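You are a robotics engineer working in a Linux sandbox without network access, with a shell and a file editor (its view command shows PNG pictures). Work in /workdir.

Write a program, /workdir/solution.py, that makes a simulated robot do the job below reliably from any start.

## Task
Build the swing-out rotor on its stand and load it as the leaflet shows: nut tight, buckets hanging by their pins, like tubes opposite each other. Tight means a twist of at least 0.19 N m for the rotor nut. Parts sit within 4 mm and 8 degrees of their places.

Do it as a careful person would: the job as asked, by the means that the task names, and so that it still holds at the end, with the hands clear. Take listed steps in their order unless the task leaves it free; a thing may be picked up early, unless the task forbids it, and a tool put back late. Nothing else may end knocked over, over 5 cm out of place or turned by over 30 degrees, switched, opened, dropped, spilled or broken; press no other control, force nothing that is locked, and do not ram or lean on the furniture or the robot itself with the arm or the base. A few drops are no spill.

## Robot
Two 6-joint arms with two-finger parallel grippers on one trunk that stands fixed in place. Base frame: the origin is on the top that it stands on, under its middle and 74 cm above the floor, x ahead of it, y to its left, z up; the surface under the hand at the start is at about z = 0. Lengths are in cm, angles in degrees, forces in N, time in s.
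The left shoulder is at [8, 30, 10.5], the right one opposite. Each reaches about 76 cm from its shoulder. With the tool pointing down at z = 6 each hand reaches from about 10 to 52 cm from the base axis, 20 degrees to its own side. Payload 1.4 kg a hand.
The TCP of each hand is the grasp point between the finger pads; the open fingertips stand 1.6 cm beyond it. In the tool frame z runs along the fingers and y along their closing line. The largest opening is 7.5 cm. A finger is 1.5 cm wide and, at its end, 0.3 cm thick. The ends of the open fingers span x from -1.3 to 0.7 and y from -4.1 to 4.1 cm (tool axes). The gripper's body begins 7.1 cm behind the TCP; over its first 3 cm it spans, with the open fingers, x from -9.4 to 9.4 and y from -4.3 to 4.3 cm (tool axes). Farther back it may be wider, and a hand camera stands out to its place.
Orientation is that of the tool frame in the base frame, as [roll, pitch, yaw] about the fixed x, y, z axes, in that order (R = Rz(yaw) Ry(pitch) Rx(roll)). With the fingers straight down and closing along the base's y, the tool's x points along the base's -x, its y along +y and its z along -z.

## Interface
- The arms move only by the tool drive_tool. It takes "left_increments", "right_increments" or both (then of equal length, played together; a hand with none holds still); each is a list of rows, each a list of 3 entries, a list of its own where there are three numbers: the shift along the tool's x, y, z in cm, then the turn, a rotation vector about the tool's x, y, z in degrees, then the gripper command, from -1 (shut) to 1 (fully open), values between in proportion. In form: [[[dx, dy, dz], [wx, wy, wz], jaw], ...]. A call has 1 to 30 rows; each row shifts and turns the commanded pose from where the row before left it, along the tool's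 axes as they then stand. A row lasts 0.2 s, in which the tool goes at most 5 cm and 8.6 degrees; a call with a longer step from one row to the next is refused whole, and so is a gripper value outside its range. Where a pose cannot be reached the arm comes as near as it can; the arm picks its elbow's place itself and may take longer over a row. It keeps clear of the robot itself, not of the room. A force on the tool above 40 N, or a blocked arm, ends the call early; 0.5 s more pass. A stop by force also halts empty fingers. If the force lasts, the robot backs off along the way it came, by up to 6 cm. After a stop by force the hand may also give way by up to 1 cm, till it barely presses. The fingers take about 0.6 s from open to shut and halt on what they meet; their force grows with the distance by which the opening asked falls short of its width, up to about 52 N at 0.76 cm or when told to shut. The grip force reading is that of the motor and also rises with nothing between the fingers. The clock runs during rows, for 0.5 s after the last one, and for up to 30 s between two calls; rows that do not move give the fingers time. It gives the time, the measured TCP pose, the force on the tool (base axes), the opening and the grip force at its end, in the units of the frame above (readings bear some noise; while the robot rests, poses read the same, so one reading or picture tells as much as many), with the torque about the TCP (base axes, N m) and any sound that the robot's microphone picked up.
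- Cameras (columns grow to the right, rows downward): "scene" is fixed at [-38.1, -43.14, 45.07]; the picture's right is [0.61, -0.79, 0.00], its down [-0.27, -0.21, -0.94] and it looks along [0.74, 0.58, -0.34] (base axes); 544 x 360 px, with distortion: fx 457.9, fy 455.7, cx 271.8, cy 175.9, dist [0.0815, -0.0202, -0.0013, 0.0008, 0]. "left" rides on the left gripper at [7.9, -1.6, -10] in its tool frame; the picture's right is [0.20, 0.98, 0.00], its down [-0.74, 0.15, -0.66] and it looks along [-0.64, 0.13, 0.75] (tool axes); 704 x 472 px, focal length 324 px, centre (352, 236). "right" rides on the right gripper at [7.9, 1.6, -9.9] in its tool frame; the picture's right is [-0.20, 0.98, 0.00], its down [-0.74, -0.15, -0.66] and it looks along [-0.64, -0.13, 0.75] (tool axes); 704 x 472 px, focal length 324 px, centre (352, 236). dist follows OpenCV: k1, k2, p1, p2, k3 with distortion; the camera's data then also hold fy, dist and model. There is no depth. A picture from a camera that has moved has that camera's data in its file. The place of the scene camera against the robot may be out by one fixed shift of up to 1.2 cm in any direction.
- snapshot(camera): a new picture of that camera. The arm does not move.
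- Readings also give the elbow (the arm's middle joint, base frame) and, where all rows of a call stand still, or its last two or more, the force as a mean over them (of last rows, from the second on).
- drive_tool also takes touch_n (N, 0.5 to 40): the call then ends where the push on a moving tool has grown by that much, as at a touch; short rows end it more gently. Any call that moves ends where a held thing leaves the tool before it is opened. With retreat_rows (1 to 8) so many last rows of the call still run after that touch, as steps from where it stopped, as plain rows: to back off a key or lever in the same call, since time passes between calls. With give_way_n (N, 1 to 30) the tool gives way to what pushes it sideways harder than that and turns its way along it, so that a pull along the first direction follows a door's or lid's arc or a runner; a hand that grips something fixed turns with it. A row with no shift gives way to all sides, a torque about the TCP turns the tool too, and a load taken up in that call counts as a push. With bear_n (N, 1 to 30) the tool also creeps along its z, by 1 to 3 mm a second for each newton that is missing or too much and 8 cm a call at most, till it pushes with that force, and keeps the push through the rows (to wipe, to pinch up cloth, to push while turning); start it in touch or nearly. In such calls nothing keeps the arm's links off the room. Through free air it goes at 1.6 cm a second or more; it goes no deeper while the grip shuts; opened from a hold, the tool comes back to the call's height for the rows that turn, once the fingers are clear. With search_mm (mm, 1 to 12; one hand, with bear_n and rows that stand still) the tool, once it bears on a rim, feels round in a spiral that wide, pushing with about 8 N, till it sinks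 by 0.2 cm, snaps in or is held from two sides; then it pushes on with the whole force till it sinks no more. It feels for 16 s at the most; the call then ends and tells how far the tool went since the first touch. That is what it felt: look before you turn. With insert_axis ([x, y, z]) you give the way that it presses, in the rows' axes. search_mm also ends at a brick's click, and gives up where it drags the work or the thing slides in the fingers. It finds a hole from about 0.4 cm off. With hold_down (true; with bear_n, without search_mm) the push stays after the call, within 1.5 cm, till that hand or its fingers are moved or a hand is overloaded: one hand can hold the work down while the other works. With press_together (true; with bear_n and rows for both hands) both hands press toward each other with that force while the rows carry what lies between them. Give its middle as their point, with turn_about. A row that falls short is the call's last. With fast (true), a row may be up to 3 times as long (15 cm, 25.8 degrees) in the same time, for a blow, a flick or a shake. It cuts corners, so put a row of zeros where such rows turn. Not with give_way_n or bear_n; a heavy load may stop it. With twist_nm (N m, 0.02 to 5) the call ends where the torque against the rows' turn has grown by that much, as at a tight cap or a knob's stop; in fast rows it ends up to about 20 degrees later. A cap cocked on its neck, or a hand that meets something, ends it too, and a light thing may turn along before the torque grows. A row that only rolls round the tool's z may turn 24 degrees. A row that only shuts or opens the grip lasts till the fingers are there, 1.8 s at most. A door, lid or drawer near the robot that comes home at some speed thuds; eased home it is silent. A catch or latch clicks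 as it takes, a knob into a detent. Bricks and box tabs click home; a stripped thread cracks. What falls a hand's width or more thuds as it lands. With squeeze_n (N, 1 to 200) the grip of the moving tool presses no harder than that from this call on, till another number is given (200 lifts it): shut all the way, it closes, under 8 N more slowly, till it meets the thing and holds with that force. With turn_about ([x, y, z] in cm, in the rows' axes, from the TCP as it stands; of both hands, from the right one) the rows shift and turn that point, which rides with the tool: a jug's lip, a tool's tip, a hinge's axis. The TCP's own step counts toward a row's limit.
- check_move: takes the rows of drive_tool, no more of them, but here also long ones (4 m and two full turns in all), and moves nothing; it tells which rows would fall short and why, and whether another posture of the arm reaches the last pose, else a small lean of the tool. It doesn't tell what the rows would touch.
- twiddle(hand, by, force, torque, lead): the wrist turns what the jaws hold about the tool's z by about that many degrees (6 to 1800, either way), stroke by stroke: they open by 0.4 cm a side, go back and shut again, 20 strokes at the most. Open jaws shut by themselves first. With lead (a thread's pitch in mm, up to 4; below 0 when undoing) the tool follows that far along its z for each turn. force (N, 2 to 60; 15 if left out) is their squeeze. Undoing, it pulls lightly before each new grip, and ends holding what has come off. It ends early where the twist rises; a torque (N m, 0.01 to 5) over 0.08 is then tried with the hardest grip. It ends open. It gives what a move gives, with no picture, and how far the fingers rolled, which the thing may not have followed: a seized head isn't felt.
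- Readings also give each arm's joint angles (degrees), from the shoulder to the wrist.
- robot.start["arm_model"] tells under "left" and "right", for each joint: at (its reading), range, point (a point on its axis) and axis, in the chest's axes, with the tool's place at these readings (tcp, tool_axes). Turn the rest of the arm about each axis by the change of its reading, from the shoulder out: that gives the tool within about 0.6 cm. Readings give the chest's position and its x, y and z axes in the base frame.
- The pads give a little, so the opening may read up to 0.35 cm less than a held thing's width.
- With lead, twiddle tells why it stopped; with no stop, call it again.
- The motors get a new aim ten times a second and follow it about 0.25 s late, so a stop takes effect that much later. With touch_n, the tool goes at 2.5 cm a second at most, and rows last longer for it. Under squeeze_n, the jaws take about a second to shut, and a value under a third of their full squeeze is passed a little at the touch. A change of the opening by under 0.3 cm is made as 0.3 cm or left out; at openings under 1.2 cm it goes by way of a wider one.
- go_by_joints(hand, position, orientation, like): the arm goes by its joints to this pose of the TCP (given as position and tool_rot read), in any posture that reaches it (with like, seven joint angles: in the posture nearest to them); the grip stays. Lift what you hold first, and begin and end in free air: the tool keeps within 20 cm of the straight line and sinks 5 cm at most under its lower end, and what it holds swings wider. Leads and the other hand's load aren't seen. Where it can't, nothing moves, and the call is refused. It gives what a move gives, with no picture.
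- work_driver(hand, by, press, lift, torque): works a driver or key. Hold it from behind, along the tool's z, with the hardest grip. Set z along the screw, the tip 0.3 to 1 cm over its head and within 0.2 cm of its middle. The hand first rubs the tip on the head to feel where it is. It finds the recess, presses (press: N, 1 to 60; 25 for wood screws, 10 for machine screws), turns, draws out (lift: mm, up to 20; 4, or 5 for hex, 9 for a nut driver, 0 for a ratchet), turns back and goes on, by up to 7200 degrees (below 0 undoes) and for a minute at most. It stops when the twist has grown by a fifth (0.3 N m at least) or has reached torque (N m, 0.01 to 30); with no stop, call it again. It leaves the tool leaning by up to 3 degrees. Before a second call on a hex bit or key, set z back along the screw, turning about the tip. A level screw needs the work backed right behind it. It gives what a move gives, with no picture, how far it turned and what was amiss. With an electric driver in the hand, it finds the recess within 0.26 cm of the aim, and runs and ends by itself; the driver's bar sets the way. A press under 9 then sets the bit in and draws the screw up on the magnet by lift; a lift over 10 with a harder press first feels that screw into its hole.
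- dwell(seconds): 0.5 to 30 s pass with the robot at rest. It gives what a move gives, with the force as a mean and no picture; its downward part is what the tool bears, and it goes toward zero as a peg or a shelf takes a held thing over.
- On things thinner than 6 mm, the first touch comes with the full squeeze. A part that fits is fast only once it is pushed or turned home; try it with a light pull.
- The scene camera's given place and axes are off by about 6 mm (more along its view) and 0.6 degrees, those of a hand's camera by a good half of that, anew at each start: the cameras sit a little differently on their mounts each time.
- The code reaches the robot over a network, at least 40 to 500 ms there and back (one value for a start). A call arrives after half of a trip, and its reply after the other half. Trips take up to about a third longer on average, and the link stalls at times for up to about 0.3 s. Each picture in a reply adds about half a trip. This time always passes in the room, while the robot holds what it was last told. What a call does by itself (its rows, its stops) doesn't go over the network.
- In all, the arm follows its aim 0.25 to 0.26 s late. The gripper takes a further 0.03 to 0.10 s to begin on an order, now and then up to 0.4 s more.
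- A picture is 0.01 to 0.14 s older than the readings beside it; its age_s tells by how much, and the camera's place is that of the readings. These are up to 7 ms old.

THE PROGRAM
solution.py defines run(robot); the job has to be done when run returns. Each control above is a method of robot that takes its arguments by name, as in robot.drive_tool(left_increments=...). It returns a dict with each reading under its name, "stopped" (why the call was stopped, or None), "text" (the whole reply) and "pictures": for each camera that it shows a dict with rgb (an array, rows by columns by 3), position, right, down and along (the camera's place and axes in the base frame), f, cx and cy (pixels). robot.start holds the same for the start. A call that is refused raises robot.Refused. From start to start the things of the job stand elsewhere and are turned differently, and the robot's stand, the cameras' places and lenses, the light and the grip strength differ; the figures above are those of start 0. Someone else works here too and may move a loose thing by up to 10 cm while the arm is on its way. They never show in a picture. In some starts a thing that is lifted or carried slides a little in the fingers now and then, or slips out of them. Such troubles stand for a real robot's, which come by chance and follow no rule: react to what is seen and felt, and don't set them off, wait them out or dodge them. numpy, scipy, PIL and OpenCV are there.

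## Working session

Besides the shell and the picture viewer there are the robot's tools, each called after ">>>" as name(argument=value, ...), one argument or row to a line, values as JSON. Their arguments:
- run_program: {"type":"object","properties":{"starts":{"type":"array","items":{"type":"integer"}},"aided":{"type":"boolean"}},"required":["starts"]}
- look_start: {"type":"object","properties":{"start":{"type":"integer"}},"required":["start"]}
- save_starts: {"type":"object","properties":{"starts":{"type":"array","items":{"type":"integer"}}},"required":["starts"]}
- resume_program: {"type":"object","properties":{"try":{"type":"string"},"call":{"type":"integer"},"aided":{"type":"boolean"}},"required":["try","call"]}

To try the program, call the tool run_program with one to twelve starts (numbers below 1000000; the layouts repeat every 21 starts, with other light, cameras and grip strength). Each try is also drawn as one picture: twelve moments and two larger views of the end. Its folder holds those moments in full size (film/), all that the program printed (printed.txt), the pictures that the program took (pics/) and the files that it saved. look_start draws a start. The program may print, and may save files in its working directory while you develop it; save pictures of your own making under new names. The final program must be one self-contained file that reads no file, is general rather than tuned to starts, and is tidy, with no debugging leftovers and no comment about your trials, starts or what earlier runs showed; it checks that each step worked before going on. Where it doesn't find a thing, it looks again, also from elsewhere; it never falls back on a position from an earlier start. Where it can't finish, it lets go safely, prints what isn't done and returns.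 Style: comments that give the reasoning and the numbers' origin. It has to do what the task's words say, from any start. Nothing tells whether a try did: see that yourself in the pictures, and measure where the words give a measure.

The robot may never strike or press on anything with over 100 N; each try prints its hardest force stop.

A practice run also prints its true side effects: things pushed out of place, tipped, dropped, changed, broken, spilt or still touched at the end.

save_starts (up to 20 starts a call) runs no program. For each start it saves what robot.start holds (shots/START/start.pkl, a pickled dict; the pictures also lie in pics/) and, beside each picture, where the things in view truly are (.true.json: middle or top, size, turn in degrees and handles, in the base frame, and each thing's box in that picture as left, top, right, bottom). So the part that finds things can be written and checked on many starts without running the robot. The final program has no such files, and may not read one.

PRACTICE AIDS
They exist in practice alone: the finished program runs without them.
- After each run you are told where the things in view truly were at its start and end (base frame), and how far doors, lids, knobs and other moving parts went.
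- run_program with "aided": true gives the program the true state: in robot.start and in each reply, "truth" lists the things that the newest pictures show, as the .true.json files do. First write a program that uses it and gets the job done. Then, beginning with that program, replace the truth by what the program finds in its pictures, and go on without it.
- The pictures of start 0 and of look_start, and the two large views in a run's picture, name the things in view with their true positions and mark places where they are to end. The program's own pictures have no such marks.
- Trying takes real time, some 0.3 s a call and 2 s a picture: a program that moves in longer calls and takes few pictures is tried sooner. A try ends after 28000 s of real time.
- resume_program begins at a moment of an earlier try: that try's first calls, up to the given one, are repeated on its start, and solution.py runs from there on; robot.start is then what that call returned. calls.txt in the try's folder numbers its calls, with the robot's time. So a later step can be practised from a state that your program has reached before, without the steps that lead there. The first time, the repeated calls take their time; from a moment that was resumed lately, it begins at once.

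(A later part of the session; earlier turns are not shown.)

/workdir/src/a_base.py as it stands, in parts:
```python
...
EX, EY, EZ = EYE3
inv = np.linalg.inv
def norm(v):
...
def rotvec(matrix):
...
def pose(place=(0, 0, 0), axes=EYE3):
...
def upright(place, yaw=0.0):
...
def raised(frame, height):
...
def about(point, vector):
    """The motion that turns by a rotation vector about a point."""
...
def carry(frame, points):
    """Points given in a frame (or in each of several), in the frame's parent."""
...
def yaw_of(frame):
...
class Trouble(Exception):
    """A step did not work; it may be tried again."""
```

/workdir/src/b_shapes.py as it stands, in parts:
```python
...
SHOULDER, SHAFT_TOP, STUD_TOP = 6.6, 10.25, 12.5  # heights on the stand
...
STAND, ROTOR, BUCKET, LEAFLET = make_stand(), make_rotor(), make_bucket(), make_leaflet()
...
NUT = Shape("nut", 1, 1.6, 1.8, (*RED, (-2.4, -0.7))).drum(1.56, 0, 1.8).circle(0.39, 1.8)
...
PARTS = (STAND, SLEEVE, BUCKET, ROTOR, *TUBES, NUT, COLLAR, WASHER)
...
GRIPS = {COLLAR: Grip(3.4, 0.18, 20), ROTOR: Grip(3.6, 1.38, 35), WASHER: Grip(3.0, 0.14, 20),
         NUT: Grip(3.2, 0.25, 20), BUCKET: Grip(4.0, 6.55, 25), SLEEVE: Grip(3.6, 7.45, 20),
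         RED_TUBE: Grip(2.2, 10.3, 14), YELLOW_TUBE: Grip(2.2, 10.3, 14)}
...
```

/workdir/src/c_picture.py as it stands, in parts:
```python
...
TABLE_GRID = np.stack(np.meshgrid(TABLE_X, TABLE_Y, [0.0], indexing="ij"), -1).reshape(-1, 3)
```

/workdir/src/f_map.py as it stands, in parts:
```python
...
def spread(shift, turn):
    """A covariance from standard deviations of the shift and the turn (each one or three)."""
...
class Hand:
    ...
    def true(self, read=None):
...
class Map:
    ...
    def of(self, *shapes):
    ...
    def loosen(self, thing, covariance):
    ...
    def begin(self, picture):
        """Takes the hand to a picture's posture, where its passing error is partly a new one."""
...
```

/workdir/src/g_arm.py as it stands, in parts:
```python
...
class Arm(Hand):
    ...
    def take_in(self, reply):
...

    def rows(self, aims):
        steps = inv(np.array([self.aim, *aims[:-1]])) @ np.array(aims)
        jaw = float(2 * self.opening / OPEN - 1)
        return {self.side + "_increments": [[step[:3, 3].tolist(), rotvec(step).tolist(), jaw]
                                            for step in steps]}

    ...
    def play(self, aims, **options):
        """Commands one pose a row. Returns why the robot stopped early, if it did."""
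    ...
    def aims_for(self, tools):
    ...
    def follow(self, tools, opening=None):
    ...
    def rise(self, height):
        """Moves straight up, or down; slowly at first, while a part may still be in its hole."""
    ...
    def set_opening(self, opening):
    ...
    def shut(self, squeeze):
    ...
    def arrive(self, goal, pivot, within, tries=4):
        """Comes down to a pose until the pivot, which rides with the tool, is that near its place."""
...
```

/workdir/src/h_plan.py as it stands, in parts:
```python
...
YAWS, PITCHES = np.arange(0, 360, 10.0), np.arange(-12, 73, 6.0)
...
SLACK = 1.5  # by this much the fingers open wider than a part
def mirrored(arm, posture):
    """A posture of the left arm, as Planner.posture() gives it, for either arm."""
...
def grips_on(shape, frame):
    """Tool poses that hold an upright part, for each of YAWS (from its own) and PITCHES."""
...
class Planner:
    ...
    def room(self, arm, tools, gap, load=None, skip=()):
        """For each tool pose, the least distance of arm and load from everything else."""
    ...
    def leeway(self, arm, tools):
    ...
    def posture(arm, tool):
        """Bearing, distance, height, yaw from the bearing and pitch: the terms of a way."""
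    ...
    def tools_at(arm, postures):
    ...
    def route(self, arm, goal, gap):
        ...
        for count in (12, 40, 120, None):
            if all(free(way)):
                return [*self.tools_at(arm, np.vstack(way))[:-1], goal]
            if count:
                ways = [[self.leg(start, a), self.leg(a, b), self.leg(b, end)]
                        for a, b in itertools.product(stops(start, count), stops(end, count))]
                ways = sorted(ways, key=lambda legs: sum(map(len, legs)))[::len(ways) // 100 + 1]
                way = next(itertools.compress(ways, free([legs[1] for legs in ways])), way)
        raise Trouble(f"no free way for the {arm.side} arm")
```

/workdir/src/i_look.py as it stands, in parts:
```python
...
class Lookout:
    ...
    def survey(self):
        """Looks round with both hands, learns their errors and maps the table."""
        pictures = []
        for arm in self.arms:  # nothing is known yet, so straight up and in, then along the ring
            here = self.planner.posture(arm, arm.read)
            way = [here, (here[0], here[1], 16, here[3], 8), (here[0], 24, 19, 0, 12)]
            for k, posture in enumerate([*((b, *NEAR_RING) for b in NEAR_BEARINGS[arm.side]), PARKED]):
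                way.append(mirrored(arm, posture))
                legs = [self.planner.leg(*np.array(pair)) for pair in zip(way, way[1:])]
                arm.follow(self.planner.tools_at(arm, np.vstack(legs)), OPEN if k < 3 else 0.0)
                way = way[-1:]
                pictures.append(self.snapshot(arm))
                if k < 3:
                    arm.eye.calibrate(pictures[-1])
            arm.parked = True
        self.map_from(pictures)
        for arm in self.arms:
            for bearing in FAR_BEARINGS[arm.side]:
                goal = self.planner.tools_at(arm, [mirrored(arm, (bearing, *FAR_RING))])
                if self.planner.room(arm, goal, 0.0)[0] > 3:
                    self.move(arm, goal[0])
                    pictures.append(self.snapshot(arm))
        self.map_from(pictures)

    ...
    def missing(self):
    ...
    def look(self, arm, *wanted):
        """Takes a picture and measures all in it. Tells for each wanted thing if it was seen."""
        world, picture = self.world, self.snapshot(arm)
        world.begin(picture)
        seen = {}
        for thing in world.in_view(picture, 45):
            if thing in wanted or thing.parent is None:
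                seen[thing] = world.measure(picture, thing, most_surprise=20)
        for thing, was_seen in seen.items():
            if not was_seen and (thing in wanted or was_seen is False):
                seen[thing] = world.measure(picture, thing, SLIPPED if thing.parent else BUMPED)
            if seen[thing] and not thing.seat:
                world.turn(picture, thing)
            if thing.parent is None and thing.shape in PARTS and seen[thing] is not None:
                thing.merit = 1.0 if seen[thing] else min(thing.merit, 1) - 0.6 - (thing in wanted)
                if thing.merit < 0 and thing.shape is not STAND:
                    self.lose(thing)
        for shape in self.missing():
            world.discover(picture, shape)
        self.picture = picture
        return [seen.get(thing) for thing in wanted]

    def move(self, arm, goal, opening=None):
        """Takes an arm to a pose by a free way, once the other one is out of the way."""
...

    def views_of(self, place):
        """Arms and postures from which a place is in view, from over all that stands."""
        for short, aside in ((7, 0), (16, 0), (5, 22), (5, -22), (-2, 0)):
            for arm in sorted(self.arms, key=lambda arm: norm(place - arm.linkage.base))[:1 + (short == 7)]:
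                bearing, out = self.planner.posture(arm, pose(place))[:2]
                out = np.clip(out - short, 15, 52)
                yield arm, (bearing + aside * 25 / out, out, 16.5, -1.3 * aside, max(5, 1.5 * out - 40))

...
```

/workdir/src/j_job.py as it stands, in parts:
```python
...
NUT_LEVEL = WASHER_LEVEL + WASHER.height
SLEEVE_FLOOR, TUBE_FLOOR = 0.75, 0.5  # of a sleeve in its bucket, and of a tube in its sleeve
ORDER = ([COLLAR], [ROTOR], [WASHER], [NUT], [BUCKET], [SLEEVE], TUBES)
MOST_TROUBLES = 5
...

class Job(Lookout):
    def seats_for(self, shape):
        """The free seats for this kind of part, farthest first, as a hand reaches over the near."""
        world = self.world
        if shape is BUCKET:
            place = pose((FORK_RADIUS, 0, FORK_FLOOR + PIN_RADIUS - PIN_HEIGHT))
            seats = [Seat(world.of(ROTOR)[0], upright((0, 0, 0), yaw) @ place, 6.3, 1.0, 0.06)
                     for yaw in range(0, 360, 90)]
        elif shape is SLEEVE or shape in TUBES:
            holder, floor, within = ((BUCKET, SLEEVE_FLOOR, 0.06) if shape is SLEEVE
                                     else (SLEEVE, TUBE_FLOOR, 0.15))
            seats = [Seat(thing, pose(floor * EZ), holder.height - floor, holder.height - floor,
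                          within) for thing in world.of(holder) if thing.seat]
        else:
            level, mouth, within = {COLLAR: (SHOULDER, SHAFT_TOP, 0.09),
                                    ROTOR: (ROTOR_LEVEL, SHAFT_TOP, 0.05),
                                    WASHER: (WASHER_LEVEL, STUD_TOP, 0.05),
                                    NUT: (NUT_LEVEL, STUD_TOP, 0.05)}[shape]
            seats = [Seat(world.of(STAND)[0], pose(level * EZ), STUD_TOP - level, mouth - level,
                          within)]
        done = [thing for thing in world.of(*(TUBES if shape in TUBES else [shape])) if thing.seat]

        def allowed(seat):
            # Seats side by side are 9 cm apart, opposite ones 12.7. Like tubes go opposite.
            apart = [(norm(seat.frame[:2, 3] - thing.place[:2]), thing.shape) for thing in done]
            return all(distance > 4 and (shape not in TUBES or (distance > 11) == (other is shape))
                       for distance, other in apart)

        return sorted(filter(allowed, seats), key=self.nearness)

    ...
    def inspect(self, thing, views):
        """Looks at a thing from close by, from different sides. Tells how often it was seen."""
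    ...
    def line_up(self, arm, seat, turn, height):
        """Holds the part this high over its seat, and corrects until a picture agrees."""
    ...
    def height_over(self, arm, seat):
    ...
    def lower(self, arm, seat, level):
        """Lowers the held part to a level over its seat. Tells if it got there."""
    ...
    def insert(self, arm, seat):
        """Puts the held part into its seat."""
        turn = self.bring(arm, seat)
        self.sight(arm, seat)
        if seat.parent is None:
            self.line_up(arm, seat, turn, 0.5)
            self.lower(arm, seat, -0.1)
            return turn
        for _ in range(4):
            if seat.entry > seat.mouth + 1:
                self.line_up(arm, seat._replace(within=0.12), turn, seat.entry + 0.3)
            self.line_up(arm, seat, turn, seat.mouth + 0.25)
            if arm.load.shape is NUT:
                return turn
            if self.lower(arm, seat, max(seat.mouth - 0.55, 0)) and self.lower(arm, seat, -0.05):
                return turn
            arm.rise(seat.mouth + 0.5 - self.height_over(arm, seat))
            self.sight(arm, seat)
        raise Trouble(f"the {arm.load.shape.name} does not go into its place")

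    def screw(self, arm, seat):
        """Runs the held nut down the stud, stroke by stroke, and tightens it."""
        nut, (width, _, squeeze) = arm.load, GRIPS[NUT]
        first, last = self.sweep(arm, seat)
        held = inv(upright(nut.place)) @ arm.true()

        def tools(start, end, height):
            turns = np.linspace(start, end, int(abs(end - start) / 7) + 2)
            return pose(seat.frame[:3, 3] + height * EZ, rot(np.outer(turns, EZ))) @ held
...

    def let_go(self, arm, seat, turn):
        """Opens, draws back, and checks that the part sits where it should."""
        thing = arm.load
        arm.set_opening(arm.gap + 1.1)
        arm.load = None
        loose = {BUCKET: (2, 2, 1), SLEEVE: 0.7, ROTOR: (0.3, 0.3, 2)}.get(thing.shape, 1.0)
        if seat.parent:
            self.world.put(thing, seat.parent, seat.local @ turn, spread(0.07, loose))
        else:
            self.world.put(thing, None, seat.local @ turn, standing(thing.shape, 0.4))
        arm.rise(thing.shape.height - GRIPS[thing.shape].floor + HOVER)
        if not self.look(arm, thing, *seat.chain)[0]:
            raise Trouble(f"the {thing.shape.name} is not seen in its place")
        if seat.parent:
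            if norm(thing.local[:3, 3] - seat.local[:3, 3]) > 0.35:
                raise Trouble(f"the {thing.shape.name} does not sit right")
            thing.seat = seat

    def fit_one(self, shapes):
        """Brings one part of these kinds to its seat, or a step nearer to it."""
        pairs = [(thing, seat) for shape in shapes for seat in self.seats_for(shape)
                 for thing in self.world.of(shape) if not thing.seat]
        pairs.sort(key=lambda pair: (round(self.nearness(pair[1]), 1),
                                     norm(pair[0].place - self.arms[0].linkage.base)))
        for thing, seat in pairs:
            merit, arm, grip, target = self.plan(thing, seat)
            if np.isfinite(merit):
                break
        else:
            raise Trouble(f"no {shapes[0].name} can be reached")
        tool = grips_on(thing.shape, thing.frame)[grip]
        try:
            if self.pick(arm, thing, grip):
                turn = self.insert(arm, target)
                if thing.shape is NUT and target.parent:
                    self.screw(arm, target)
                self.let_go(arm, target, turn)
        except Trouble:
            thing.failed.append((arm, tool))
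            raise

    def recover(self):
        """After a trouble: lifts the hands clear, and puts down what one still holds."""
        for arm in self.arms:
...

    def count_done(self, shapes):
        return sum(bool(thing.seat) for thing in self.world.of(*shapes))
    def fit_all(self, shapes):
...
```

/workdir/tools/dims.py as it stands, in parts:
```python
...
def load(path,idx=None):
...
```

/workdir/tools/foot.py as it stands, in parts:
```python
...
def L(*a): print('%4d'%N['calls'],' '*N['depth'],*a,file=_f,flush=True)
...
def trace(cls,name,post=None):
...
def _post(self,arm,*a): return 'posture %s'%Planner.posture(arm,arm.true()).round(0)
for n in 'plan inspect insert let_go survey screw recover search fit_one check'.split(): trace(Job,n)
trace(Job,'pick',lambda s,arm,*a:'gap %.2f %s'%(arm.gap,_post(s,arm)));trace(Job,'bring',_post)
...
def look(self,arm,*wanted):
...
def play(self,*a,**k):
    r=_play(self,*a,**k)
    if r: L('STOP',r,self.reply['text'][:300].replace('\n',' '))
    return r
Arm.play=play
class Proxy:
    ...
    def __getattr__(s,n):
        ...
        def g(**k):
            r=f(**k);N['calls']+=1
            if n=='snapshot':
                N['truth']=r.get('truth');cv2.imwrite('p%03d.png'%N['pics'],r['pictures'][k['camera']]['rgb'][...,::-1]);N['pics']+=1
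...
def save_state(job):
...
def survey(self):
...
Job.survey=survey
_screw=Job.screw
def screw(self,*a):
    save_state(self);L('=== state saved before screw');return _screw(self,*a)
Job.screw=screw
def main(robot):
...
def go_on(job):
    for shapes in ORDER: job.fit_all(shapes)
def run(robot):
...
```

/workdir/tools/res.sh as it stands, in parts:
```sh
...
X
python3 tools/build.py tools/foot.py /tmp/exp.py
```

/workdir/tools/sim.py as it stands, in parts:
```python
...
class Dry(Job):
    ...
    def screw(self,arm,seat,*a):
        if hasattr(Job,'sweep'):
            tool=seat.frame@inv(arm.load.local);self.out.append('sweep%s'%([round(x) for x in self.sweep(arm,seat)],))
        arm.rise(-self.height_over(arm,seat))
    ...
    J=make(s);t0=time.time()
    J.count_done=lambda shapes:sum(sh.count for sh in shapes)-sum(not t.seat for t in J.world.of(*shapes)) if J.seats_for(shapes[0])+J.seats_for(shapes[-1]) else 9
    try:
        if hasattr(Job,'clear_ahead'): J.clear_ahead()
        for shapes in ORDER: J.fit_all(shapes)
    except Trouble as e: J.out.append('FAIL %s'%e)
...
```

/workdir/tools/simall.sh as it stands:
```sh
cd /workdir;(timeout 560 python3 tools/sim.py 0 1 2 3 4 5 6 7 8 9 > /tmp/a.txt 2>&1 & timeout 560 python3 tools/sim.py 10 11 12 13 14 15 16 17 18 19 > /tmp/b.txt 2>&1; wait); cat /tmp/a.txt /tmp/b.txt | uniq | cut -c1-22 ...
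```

```bash
cd /workdir && cp -r src old/src_0102_2110 && python3 - <<'E'
p='src/g_arm.py';s=open(p).read()
s=s.replace('''    def rows(self, aims):''','''    def begin(self):
        """The commanded pose is not told, so this sets it: a little over the present one."""
        start, aim = self.robot.start, raised(self.read, 2.0)
        try:
            self.take_in(self.robot.go_by_joints(hand=self.side, position=aim[:3, 3].tolist(),
                                                 orientation=start[self.side + "_tool_rot"],
                                                 like=start[self.side + "_joint angles"]))
            self.aim = self.read if self.reply["stopped"] else aim
        except self.robot.Refused:
            pass  # then it is within a centimetre of the reading, which arrive() makes up for

    def rows(self, aims):''')
open(p,'w').write(s)

p='src/i_look.py';s=open(p).read()
s=s.replace('''            here = self.planner.posture(arm, arm.read)
''','''            arm.begin()
            here = self.planner.posture(arm, arm.read)
''')
s=s.replace("if thing in wanted or thing.parent is None:","if thing in wanted or thing.parent is None or (thing.shape is ROTOR and thing.seat):")
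s=s[:s.index("    def views_of(self")]+'''    def viewpoints(self):
        """Arms and tool poses to look from, over all that stands."""
        found = []
        for arm in self.arms:
            tools = self.planner.tools_at(arm, [
                mirrored(arm, (bearing, out, height, yaw, pitch))
                for bearing in range(-105, 121, 15) for yaw in (-75, -35, 0, 35, 75)
                for out, height, pitch in ((16, 16.5, 5), (26, 17, 6), (27, 22, 18), (37, 19, 22),
                                           (47, 19, 36))])
            tools = tools[self.planner.leeway(arm, tools) > 2]
            found += [(arm, tool) for tool in tools[self.planner.room(arm, tools, 0.0) > 1.5]]
        return found

    def search(self, shapes):
        """Looks for missing parts, each time from where most of the likely places are in view."""
        if not set(shapes) & set(self.missing()):
            return
        spots = TABLE_GRID[(TABLE_GRID % 2 == 0).all(1) & (self.table.ravel() > -0.9)]
        chance = 0.02 + sum(np.exp(-(norm(spots - self.last_seen[shape] * (1, 1, 0)) / 14) ** 2)
                            for shape in shapes if shape in self.last_seen)
        chance = chance * np.where(norm(spots - (25, 15, 0)) < 52, 1, 0.1)
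        views, clear = self.viewpoints(), []
        for arm, tool in views:  # the camera sees 47 by 36 degrees to a side; its hand hides the top
            x, y, z = carry(inv(tool @ arm.eye.mount), spots).T
            clear.append((abs(x) < 0.95 * z) & (y > -0.62 * z) & (y < 0.6 * z)
                         & ((y < -0.1 * z) | (abs(x) > 0.4 * z)) & (z < 42))
        clear = np.array(clear, np.float32)
        for _ in range(18):
            best = (clear @ chance).argmax()
            chance, clear[best] = chance * (1 - 0.75 * clear[best]), 0
            try:
                self.move(*views[best], 0.0)
            except NoWay:
                continue
            self.look(views[best][0])
            if not set(shapes) & set(self.missing()):
                return
'''
open(p,'w').write(s)
p='src/a_base.py';s=open(p).read()
s+='''

class NoWay(Trouble):
    """A move could not be planned, so nothing has moved."""
'''
open(p,'w').write(s)
p='src/h_plan.py';s=open(p).read()
s=s.replace('raise Trouble(f"no free way','raise NoWay(f"no free way')
open(p,'w').write(s)

p='src/j_job.py';s=open(p).read()
s=s[:s.index("    def screw(self")]+s[s.index("    def let_go(self"):]
s=s.replace("NUT: (NUT_LEVEL, STUD_TOP, 0.05)","NUT: (NUT_LEVEL + THREAD, STUD_TOP, 0.05)")
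s=s.replace("SLEEVE_FLOOR, TUBE","THREAD = 0.8  # the nut drops on to the stud until it is this far from the washer\nTWIST = 0.33  # N m beyond friction: 0.19 is asked, and the stand begins to spin at about 0.8\nSLEEVE_FLOOR, TUBE",1)
s=s.replace('''            if arm.load.shape is NUT:
                return turn
''','')
s=s.replace('''                if thing.shape is NUT and target.parent:
                    self.screw(arm, target)
''','')
s=s.replace('''            self.line_up(arm, seat, turn, 0.5)
            self.lower(arm, seat, -0.1)
''','''            self.line_up(arm, seat, turn, 0.7)
            arm.rise(-0.2 - self.height_over(arm, seat))
''')
s=s.replace('''    def recover(self):''','''    def stroke_for(self, nut):
        """The arm, first yaw, pitch and sweep of the best clockwise stroke round the nut."""
        seat = nut.seat._replace(local=pose(NUT_LEVEL * EZ), entry=THREAD + 1)
        merits = np.array([self.merits(arm, nut, seat=seat) for arm in self.arms])
        worst = np.minimum.accumulate([np.roll(merits, k, 1) for k in range(19)])
        worst = worst + 1.2 * np.sqrt(np.arange(19))[:, None, None, None]
        steps, arm, yaw, pitch = np.unravel_index(worst.argmax(), worst.shape)
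        if steps < 3:
            raise Trouble("there is no room to turn the nut")
        return self.arms[arm], yaw, pitch, 10.0 * steps

    def nut_height(self, arm, nut):
        """Measures how far the nut still is from the washer."""
        self.world.loosen(nut, spread((0.01, 0.01, 0.07), 0.2))
        if not self.look(arm, nut, nut.parent)[0]:
            raise Trouble("the nut is not seen on its stud")
        return nut.local[2, 3] - NUT_LEVEL

    def tighten(self):
        """Runs the nut down, stroke by stroke, until twice running it stops the hand at its seat."""
        nut, opening = self.world.of(NUT)[0], GRIPS[NUT].width + SLACK
        arm, yaw, pitch, sweep = self.stroke_for(nut)
        turns = np.linspace(0, -sweep, int(sweep / 7.5) + 1)

        def tools():
            first = grips_on(NUT, upright(nut.place, yaw_of(nut.seat.frame)))[yaw, pitch]
            return np.array([about(nut.place, turn * EZ) @ first for turn in turns])

        at = len(turns) // 2
        self.move(arm, raised(tools()[at], NUT.height + 1), opening)
        heights, stops = [self.nut_height(arm, nut)], 0
        # The thread's pitch is 1.25 mm, so 6.5 turns lead down; twice as many are allowed.
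        for _ in range(int(13 * 360 / sweep)):
            arm.follow(tools()[at::-1])
            heights.append(self.nut_height(arm, nut))
            arm.arrive(tools()[0], nut.place, 0.15, tries=2)
            # The fingers slip at 0.015 N m for each newton of squeeze, which spares the thread.
            near_seat = sum(height < 0.2 for height in heights)
            arm.shut(25 if heights[-1] > 0.35 else 38 if near_seat < 2 + 900 / sweep else 200)
            press = 0.25 if heights[-1] > THREAD - 0.15 else 0.08
            stopped = arm.play(arm.aims_for(raised(tools(), -press)), twist_nm=TWIST)
            at = norm(rotvec(tools() @ inv(arm.true()))).argmin()
            arm.set_opening(opening)
            stops = stops + 1 if stopped and "twist" in stopped else 0
            if stops == 2:
                arm.rise(NUT.height + 1)
                if self.nut_height(arm, nut) > 0.25:
                    raise Trouble("the nut jams before it is down")
                nut.seat, self.tight = nut.seat._replace(local=pose(NUT_LEVEL * EZ)), True
                return
        raise Trouble("the nut does not get tight")

    def recover(self):''')
s=s[:s.index("    def count_done(self")]+'''    def open_step(self):
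        """The kinds of part of the first step that is not done; None if all are."""
        for shapes in ORDER:
            done = sum(bool(thing.seat) for thing in self.world.of(*shapes))
            if done < sum(shape.count for shape in shapes) or (NUT in shapes and not self.tight):
                return shapes
        return None

    def work(self):
        troubles, shaken = collections.Counter(), False
        while shapes := self.open_step():
            try:
                if shaken:
                    self.recover()
                self.search(shapes)
                if NUT in shapes and any(nut.seat for nut in self.world.of(NUT)):
                    self.tighten()
                else:
                    self.fit_one(shapes)
                shaken = False
            except Trouble as trouble:
                print(trouble)
                troubles[shapes[0]] += 1
                shaken = True
                if troubles[shapes[0]] > MOST_TROUBLES:
                    raise

    def build(self):
        self.survey()
        self.search(PARTS)
        self.inspect(self.world.of(STAND)[0], 2)
        self.work()


def run(robot):
    Job(robot).build()
'''
s=s.replace("class Job(Lookout):\n","class Job(Lookout):\n    tight = False\n\n")
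open(p,'w').write(s)
p='tools/foot.py';s=open(p).read()
s=s.replace("""_screw=Job.screw
def screw(self,*a):
    save_state(self);L('=== state saved before screw');return _screw(self,*a)
Job.screw=screw""","""_screw=Job.tighten
def tighten(self,*a):
    save_state(self);L('=== state saved before tighten');return _screw(self,*a)
Job.tighten=tighten
trace(Job,'nut_height',lambda s,arm,n:'')""").replace("screw recover","tighten stroke_for recover").replace("    for shapes in ORDER: job.fit_all(shapes)","    job.work()")
s=s.replace("L('STOP',r,self.reply['text'][:300].replace('\\n',' '))","L('STOP',r,self.reply[self.side+'_ft_torque'],self.reply[self.side+'_contact_force'],'gap',self.gap)")
s=s.replace("            if n=='snapshot':","            for k2 in r:\n                if 'sound' in k2 or 'hear' in k2: L('SOUND',k2,r[k2])\n            if n=='snapshot':")
open(p,'w').write(s)
p='tools/sim.py';s=open(p).read()
s=s[:s.index("    def screw(self")]+"""    def tighten(self):
        nut=self.world.of(NUT)[0];a,y,p,sw=self.stroke_for(nut);self.out.append('T%s%d/%d'%(a.side[0],PITCHES[p],sw));nut.local=pose(NUT_LEVEL*EZ);self.tight=True
"""+s[s.index("    def let_go(self"):]
s=s.replace("        for shapes in ORDER: J.fit_all(shapes)","        J.work()")
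s=s[:s.index("    J.count_done=")]+s[s.index("    try:\n        if hasattr"):]
open(p,'w').write(s)
E
python3 tools/sim.py 0 10 15; tools/res.sh 019 185 1
```

```text
0 [35. 19.] [] cL6 rL6 wL36 nL6 Tl12/140 bL18 bL12 bL12 bL12 sL18 sL18 sL18 sL42 yL42 rR42 rL54 yL42 3s
10 [30.  2.] [] cR12 rL12 wL12 nR12 Tl12/110 bL18 bL18 bL18 bL12 sR24 sR18 sR30 sR24 yR30 rR24 rR36 yR30 3s
15 [40. 15.] [] cL12 rL12 wL12 nL12 Tl12/90 bL18 bL18 bL18 bL18 sL24 sL24 sL18 sL18 yL36 rL48 rR42 yL42 3s
2025 lines
```

```bash
cd /workdir && ls && wc -l src/* && cat src/a_base.py src/b_shapes.py
```

```text
old
pics
runs
shots
solution.py
src
start0
tools
   142 src/a_base.py
   221 src/b_shapes.py
   240 src/c_picture.py
    60 src/e_kin.py
   343 src/f_map.py
   117 src/g_arm.py
   177 src/h_plan.py
   177 src/i_look.py
   416 src/j_job.py
    31 src/kin0.py
    75 src/vis0.py
  1999 total
"""Builds the swing-out rotor on its stand and loads it.

The leaflet's order: collar, rotor, washer, nut (tight), four buckets, four sleeves, four tubes
with like tubes opposite each other.

The arms' readings are some degrees off, and the fits are a fraction of a millimetre wide, so all
is measured by the hand cameras: models of the parts are fitted to the edges in each picture, and
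one Kalman filter keeps the places of the parts together with the errors of both arms. A held part
and its seat are measured in the same picture, where most of what is left of those errors cancels.

Lengths are in cm and angles in degrees. A pose is a 4 x 4 matrix in the base frame; a part's own
frame has its origin in the middle of its underside.
"""
import collections
import itertools
import math

import cv2
import numpy as np
from scipy.spatial.transform import Rotation

EYE3 = np.eye(3)
EX, EY, EZ = EYE3
inv = np.linalg.inv


def norm(v):
    return np.sqrt(np.einsum("...i,...i", v, v))


def unit(v):
    return v / (norm(v)[..., None] + 1e-12)


def wrap(angle, period=360.0):
    return (angle + period / 2) % period - period / 2


def rot(vector):
    """The matrix of a rotation vector."""
    return Rotation.from_rotvec(vector, degrees=True).as_matrix()


def rotvec(matrix):
    return Rotation.from_matrix(matrix[..., :3, :3]).as_rotvec(degrees=True)


def pose(place=(0, 0, 0), axes=EYE3):
    place, axes = np.asarray(place, float), np.asarray(axes, float)
    out = np.zeros(np.broadcast_shapes(place.shape[:-1], axes.shape[:-2]) + (4, 4))
    out[..., :3, :3], out[..., :3, 3], out[..., 3, 3] = axes, place, 1
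    return out


def upright(place, yaw=0.0):
    return pose(place, rot(yaw * EZ))


def raised(frame, height):
    return pose(np.multiply.outer(height, EZ)) @ frame


def about(point, vector):
    """The motion that turns by a rotation vector about a point."""
    turn = rot(vector)
    return pose(point - turn @ point, turn)


def carry(frame, points):
    """Points given in a frame (or in each of several), in the frame's parent."""
    points = np.asarray(points, float)
    if frame.ndim == 2:
        return points @ frame[:3, :3].T + frame[:3, 3]
    return points @ frame[:, :3, :3].transpose(0, 2, 1) + frame[:, None, :3, 3]


def nudged(frame, step, pivot):
    """A pose shifted by step[:3] and turned by step[3:] about the pivot."""
    return pose(step[:3]) @ about(pivot, step[3:]) @ frame


def step_between(old, new, pivot):
    """The step that nudged() needs to get from one pose to the other."""
    motion = new @ inv(old)
    return np.r_[carry(motion, pivot) - pivot, rotvec(motion)]


def lever(arm):
    """Turns a step about one point into the same step about a point that lies `arm` from it."""
    out = np.tile(np.eye(6), (*np.shape(arm)[:-1], 1, 1))
    out[..., :3, 3:] = np.radians(np.cross(np.asarray(arm)[..., None, :], EYE3))
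    return out


def in_axes(frame):
    """Turns a step in a frame's own axes into the same step in its parent's axes."""
    out = np.zeros((*frame.shape[:-2], 6, 6))
    out[..., :3, :3] = out[..., 3:, 3:] = frame[..., :3, :3]
    return out


def between(old, new, shift=3.0, turn=6.0):
    """Poses on the straight way to a new one, at most this shift and turn apart."""
    step = step_between(old, new, old[:3, 3])
    count = int(max(norm(step[:3]) / shift, norm(step[3:]) / turn)) + 1
    return [nudged(old, step * (k + 1) / count, old[:3, 3]) for k in range(count)]


def yaw_of(frame):
    return math.degrees(math.atan2(frame[1, 0], frame[0, 0]))


def tilt_of(frame):
    return math.degrees(math.acos(np.clip(frame[2, 2], -1, 1)))


def heading(yaw):
    yaw = np.radians(yaw)
    return np.stack([np.cos(yaw), np.sin(yaw), 0 * yaw], -1)


def hand_axes(yaw, pitch):
    """Tool axes with a level closing line and the fingers `pitch` ahead of straight down."""
    yaw, pitch = np.broadcast_arrays(yaw, np.radians(pitch))
    ahead, sin, cos = heading(yaw), np.sin(pitch)[..., None], np.cos(pitch)[..., None]
    return np.stack([-cos * ahead - sin * EZ, heading(yaw + 90), sin * ahead - cos * EZ], -1)


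def hand_angles(frame):
    """Yaw and pitch of a tool pose, as hand_axes() takes them."""
    yaw = math.degrees(math.atan2(-frame[0, 1], frame[1, 1]))
    return yaw, math.degrees(math.atan2(frame[:3, 2] @ heading(yaw), -frame[2, 2]))


class Trouble(Exception):
    """A step did not work; it may be tried again."""




class NoWay(Trouble):
    """A move could not be planned, so nothing has moved."""
# ---------------------------------------------------------------------------- the parts' shapes
# The sizes were measured in close-up pictures of the parts.

def ring(radius, z, count, start=0.0, sweep=360.0):
    return radius * heading(start + sweep * (np.arange(count) + 0.5) / count) + z * EZ


def corners(half_x, half_y, z):
    return [(x * half_x, y * half_y, z) for x, y in ((1, 1), (-1, 1), (-1, -1), (1, -1), (1, 1))]


def slab(start, way, low, high):
    """Where a ray enters and leaves the space between two parallel planes."""
    way = np.where(abs(way) < 1e-9, 1e-9, way)
    a, b = (low - start) / way, (high - start) / way
    return np.minimum(a, b), np.maximum(a, b)


class Shape:
    """A kind of part: its edges, the solids that hide what lies behind it, and its colour."""

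    def __init__(self, name, count, radius, height, colour=None, period=0.0, spacing=0.1):
        self.name, self.count, self.radius, self.height = name, count, radius, height
        self.colour = colour  # ranges of log(R/G), log(B/G) and log(G), against the table's
        self.period = period  # the turn after which it looks the same again; 0 if it is round
        self.spacing = spacing
        self.middle = height / 2 * EZ
        self.fixed = np.zeros((0, 7))  # point, tangent, and 1 for an edge that shows the turn
        self.walls, self.drums, self.boxes = [], np.zeros((0, 3)), np.zeros((0, 2, 3))
        self.inside = self.outside = None

    def circle(self, radius, z, frame=np.eye(4), keyed=False):
        points = ring(radius, 0, int(2 * math.pi * radius / self.spacing))
        tangents = unit(np.cross(EZ, points)) @ frame[:3, :3].T
        self.fixed = np.r_[self.fixed, np.c_[carry(frame, points + z * EZ), tangents,
                                             np.full(len(points), keyed)]]
        return self

    def samples(self, a, b, keyed):
        count = max(2, int(norm(b - a) / self.spacing))
        return np.c_[a + np.outer((np.arange(count) + 0.5) / count, b - a),
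                     np.tile([*unit(b - a), keyed], (count, 1))]

    def path(self, points, yaw=0.0):
        points = carry(upright((0, 0, 0), yaw), points)
        self.fixed = np.vstack([self.fixed, *(self.samples(a, b, True)
                                              for a, b in zip(points, points[1:]))])
        return self

    def drum(self, radius, low, high, rims=(True, True)):
        self.walls.append((radius, low, high, np.eye(4), False))
        self.drums = np.r_[self.drums, [(radius, low, high)]]
        for z in itertools.compress((low, high), rims):
            self.circle(radius, z)
        return self

    def box(self, low, high, yaw=0.0):
        ends = carry(upright((0, 0, 0), yaw), [low, high])
        self.boxes = np.r_[self.boxes, [[ends.min(0), ends.max(0)]]]
        return self

    def probes(self, inside, foot, head, bottom=0.0):
        """Points that show its colour and points that do not, for a view along its own x."""
        sides = [(0, s * (r + 0.55), z) for s in (1, -1)
                 for r, z in np.linspace((foot, bottom), (head, self.height), 5)]
        self.inside = np.vstack([ring(r, z, 8) for r, z in inside])
        self.outside = np.r_[ring(head + 0.7, self.height, 5, -75, 150), sides,
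                             ring(foot + 0.7, bottom, 5, 105, 150)]
        return self

    def edges(self, eye):
        """The fixed edges, and the outlines of the round walls as seen from the eye."""
        found = [self.fixed]
        for radius, low, high, frame, keyed in self.walls:
            x, y, _ = carry(inv(frame), eye)
            if math.hypot(x, y) > radius:
                graze = math.acos(radius / math.hypot(x, y))
                for foot in radius * heading(np.degrees(math.atan2(y, x) + np.r_[graze, -graze])):
                    found.append(self.samples(*carry(frame, foot + np.outer((low, high), EZ)),
                                              keyed))
        return np.vstack(found)

    def hides(self, points, eye, margin):
        """Which points its solids, grown by the margin, hide from the eye."""
        way = eye - points
        radius, low, high = self.drums.T[:, :, None]
        a = (way[:, :2] ** 2).sum(1) + 1e-12
        b = (points[:, :2] * way[:, :2]).sum(1)
        root = b * b - a * ((points[:, :2] ** 2).sum(1) - (radius + margin) ** 2)
        half = np.sqrt(np.maximum(root, 0))
        enter, leave = slab(points[:, 2], way[:, 2], low - margin, high + margin)
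        hidden = (np.maximum(np.maximum(enter, (-b - half) / a), 0)
                  < np.minimum(np.minimum(leave, (half - b) / a), 1)).any(0)
        enter, leave = slab(points, way, self.boxes[:, :1] - margin, self.boxes[:, 1:] + margin)
        return hidden | (np.maximum(enter.max(2), 0) < np.minimum(leave.min(2), 1)).any(0)

    def distance(self, points):
        """How far points in its own frame are from its solids."""
        radius, low, high = self.drums.T[:, :, None]
        beyond = np.stack([norm(points[:, :2]) - radius,
                           np.maximum(low - points[:, 2], points[:, 2] - high)], -1)
        past = np.maximum(self.boxes[:, :1] - points, points - self.boxes[:, 1:])
        return np.r_[norm(np.maximum(beyond, 0)), norm(np.maximum(past, 0))].min(0)


SHOULDER, SHAFT_TOP, STUD_TOP = 6.6, 10.25, 12.5  # heights on the stand
FORK_RADIUS, FORK_FLOOR, PIN_HEIGHT, PIN_RADIUS = 6.36, 0.45, 5.8, 0.3
PALE = ((0.018, 0.09), (0.0, 0.09))  # bare metal is neutral, and the table a little green


def make_stand():
    stand = Shape("stand", 1, 6.2, STUD_TOP, ((-0.14, 0.05), (0.05, 0.24), (-1.6, -0.5)), 90)
    stand.drum(6.2, 0, 1.2).circle(5.8, 1.62).drum(1.28, 2.9, SHOULDER + 0.05, (False, True))
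    stand.drums = np.r_[stand.drums, [(5.8, 0, 1.6), (1.7, 0, 2.3)]]
    stand.drum(0.375, SHAFT_TOP, STUD_TOP - 0.1, (False, False)).circle(0.3, STUD_TOP)
    stand.box((-0.67, -0.67, SHOULDER), (0.67, 0.67, SHAFT_TOP))
    for yaw in range(0, 360, 90):
        stand.path([(0.67, 0.67, SHOULDER + 0.05), (0.67, 0.67, SHAFT_TOP)], yaw)
        for z in (SHOULDER + 0.05, SHAFT_TOP):
            stand.path([(0.67, -0.67, z), (0.67, 0.67, z)], yaw)
    stand.inside = np.r_[ring(5.7, 1.2, 16), ring(3, 1.6, 8), ring(0.7, 5.5, 4)]
    stand.outside = np.r_[ring(6.8, 1.4, 6, 20, 70), ring(6.8, 1.4, 6, -90, 70),
                          ring(6.8, 0, 12, 90, 180)]
    return stand


def make_rotor():
    rotor = Shape("rotor", 1, 8.2, 2.6, (*PALE, (-0.55, 0.35)), 90, 0.13)
    rotor.drum(1.78, 1.2, 2.55, (False, False)).circle(1.72, 2.6)
    rotor.box((-3.6, -3.6, 0), (3.6, 3.6, 1.18))
    inside, outside = [], []
    for yaw in range(0, 360, 90):
        rotor.path([(0.725, -0.725, 2.6), (0.725, 0.725, 2.6)], yaw)
        rotor.path([(3.6, -1.9, 1.18), (3.6, 1.9, 1.18)], yaw)
        for y, (x0, x1) in itertools.product((2.455, -2.455), ((3.6, 5.89), (6.83, 7.7))):
            block = np.add(corners((x1 - x0) / 2, 0.358, 1.16), ((x0 + x1) / 2, y, 0))
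            rotor.path(block if x0 > 4 else block[[2, 3, 0, 1]], yaw)
            rotor.box((x0, y - 0.35, 0), (x1, y + 0.35, 1.16), yaw)
        turn = upright((0, 0, 0), yaw)
        inside += [carry(turn, [(x, y, 0.8) for x in (2.6, 4.4, 5.4, 7.2) for y in (2.45, -2.45)])]
        outside += [carry(turn, [(5.2, 0, 0.6), (6.4, 0.9, 0.6), (6.4, -0.9, 0.6), (7.6, 0, 0.6),
                                 (4.5, 4.5, 0.6), (6.5, 4, 0.6), (6.5, -4, 0.6), (9, 2.45, 0.6)])]
    rotor.inside, rotor.outside = np.vstack(inside), np.vstack(outside)
    return rotor


def make_bucket():
    bucket = Shape("bucket", 4, 2.0, 8.0, ((-0.3, 0.3), (-0.3, 0.35), (-9, -0.8)), 180)
    bucket.drum(1.754, 0.1, 5.31, (True, False)).drum(2.0, 5.31, 8.0).circle(1.63, 8.0)
    for side in (90, -90):
        pin = pose(PIN_HEIGHT * EZ, rot(side * EX))
        bucket.walls.append((0.29, 2.0, 2.9, pin, True))
        bucket.circle(0.29, 2.9, pin, keyed=True)
    bucket.box((-0.18, -2.85, PIN_HEIGHT - 0.18), (0.18, 2.85, PIN_HEIGHT + 0.18))
    return bucket.probes([(1.3, 0.7), (1.3, 3), (1.5, 5.5), (1.5, 7.7)], 1.75, 2.0)


def make_tube(name, colour):
    tube = Shape(name, 2, 1.1, 11.9, colour)
    tube.drum(1.08, 10.69, 11.9).drum(0.745, 2.0, 10.69, (False, False))
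    tube.middle = 11.3 * EZ
    return tube.probes([(0.6, 11.0), (0.6, 11.7)], 1.0, 1.0, bottom=10.7)


def make_leaflet():
    """An easel whose printed face looks along its own -y and leans back by 20 degrees."""
    leaflet = Shape("leaflet", 1, 23.0, 26.5, ((0.032, 0.13), (-0.06, 0.05), (-0.6, 0.7)), 360, 0.4)
    foot, top = np.array([0, -9.65, 0.05]), np.array([0, 0, 26.5])

    def face(across, up):
        return foot + up * (top - foot) + across * EX

    leaflet.path([face(-21, 0.7), face(-21, 0), face(21, 0), face(21, 0.7)])
    for up in np.arange(0.05, 1, 0.1):
        leaflet.box((-21, -9.65 * (1 - up) + 0.5, 0), (21, 9.65 * (1 - up), 26.5 * up))
    return leaflet


YELLOW, RED = ((0.1, 0.45), (-1.6, -0.4)), ((0.55, 1.7), (-0.45, 0.15))
STAND, ROTOR, BUCKET, LEAFLET = make_stand(), make_rotor(), make_bucket(), make_leaflet()
COLLAR = Shape("collar", 1, 1.7, 1.2, (*YELLOW, (-1.5, 0.1))).drum(1.7, 0, 1.2).circle(1.12, 1.2)
COLLAR.probes([(1.4, 1.2), (1.4, 0.7)], 1.7, 1.7)
WASHER = Shape("washer", 1, 1.5, 0.8, (*PALE, (-0.3, 0.9))).drum(1.5, 0, 0.8).circle(0.42, 0.8)
WASHER.probes([(1.1, 0.8), (0.8, 0.8)], 1.5, 1.5)
NUT = Shape("nut", 1, 1.6, 1.8, (*RED, (-2.4, -0.7))).drum(1.56, 0, 1.8).circle(0.39, 1.8)
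NUT.probes([(1.1, 1.8), (1.1, 0.6)], 1.6, 1.6)
SLEEVE = Shape("sleeve", 4, 1.8, 8.6, ((-0.9, -0.18), (0.3, 0.9), (-2, 0.3)))
SLEEVE.drum(1.463, 0.2, 7.25, (False, False)).drum(1.8, 7.25, 8.6).circle(0.864, 8.6)
SLEEVE.probes([(1.0, 1), (1.0, 3.5), (1.0, 6), (1.35, 8.5)], 1.46, 1.8)
RED_TUBE = make_tube("red tube", (*RED, (-1.8, -0.3)))
YELLOW_TUBE = make_tube("yellow tube", (*YELLOW, (-0.7, 0.7)))
TUBES = (RED_TUBE, YELLOW_TUBE)
TUBE_FOOT, TUBE_SPACING = 0.6, 4.4  # in the rack
TABLE = Shape("table", 1, 0.0, 0.0, ((-0.04, 0.022), (-0.045, 0.035), (-0.7, 0.5)))
RACK = Shape("rack", 1, 9.5, 7.0).box((-9, -3.1, 0), (9, 3.1, 7))
PARTS = (STAND, SLEEVE, BUCKET, ROTOR, *TUBES, NUT, COLLAR, WASHER)

# How each part is held: its width there, the lowest height on it that the fingertips may reach
# (clear of the table, the rotor's plate, the fork or the bucket's rim), and the squeeze in N.
Grip = collections.namedtuple("Grip", "width floor squeeze")
GRIPS = {COLLAR: Grip(3.4, 0.18, 20), ROTOR: Grip(3.6, 1.38, 35), WASHER: Grip(3.0, 0.14, 20),
         NUT: Grip(3.2, 0.25, 20), BUCKET: Grip(4.0, 6.55, 25), SLEEVE: Grip(3.6, 7.45, 20),
         RED_TUBE: Grip(2.2, 10.3, 14), YELLOW_TUBE: Grip(2.2, 10.3, 14)}

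# The fingers in the tool frame, as (x, distance outward from the pad, z).
OPEN = 7.5
FINGER_OUTLINE = np.array([(-3.377, 0, -2.3), (-0.724, 0, 1.392), (0.498, 0, 1.502),
                           (0.65, 0.233, 1.431), (0.74, 0.668, -1.405), (0.851, 2.06, -5.0)])
FINGER_SOLIDS = (np.r_[FINGER_OUTLINE[:5], [(0.75, 0, -2.3)]],
                 np.r_[FINGER_OUTLINE[[0, 4, 5]], [(0.85, 2.45, -6.1), (0.75, 0, -6.8),
                                                   (-9, 0, -6.5), (-4, 2.45, -6.8)]],
                 np.array(list(itertools.product((-7.5, -1), (-4.9, 2.6), (-6.1, -7.5)))))


def on_fingers(points, gap):
    return [(points + gap / 2 * EY) * (1, side, 1) for side in (1, -1)]


FINGERS = Shape("fingers", 1, 8.0, 0.0, period=360)
FINGERS.path(on_fingers(FINGER_OUTLINE, OPEN)[0]).path(on_fingers(FINGER_OUTLINE, OPEN)[1])
```

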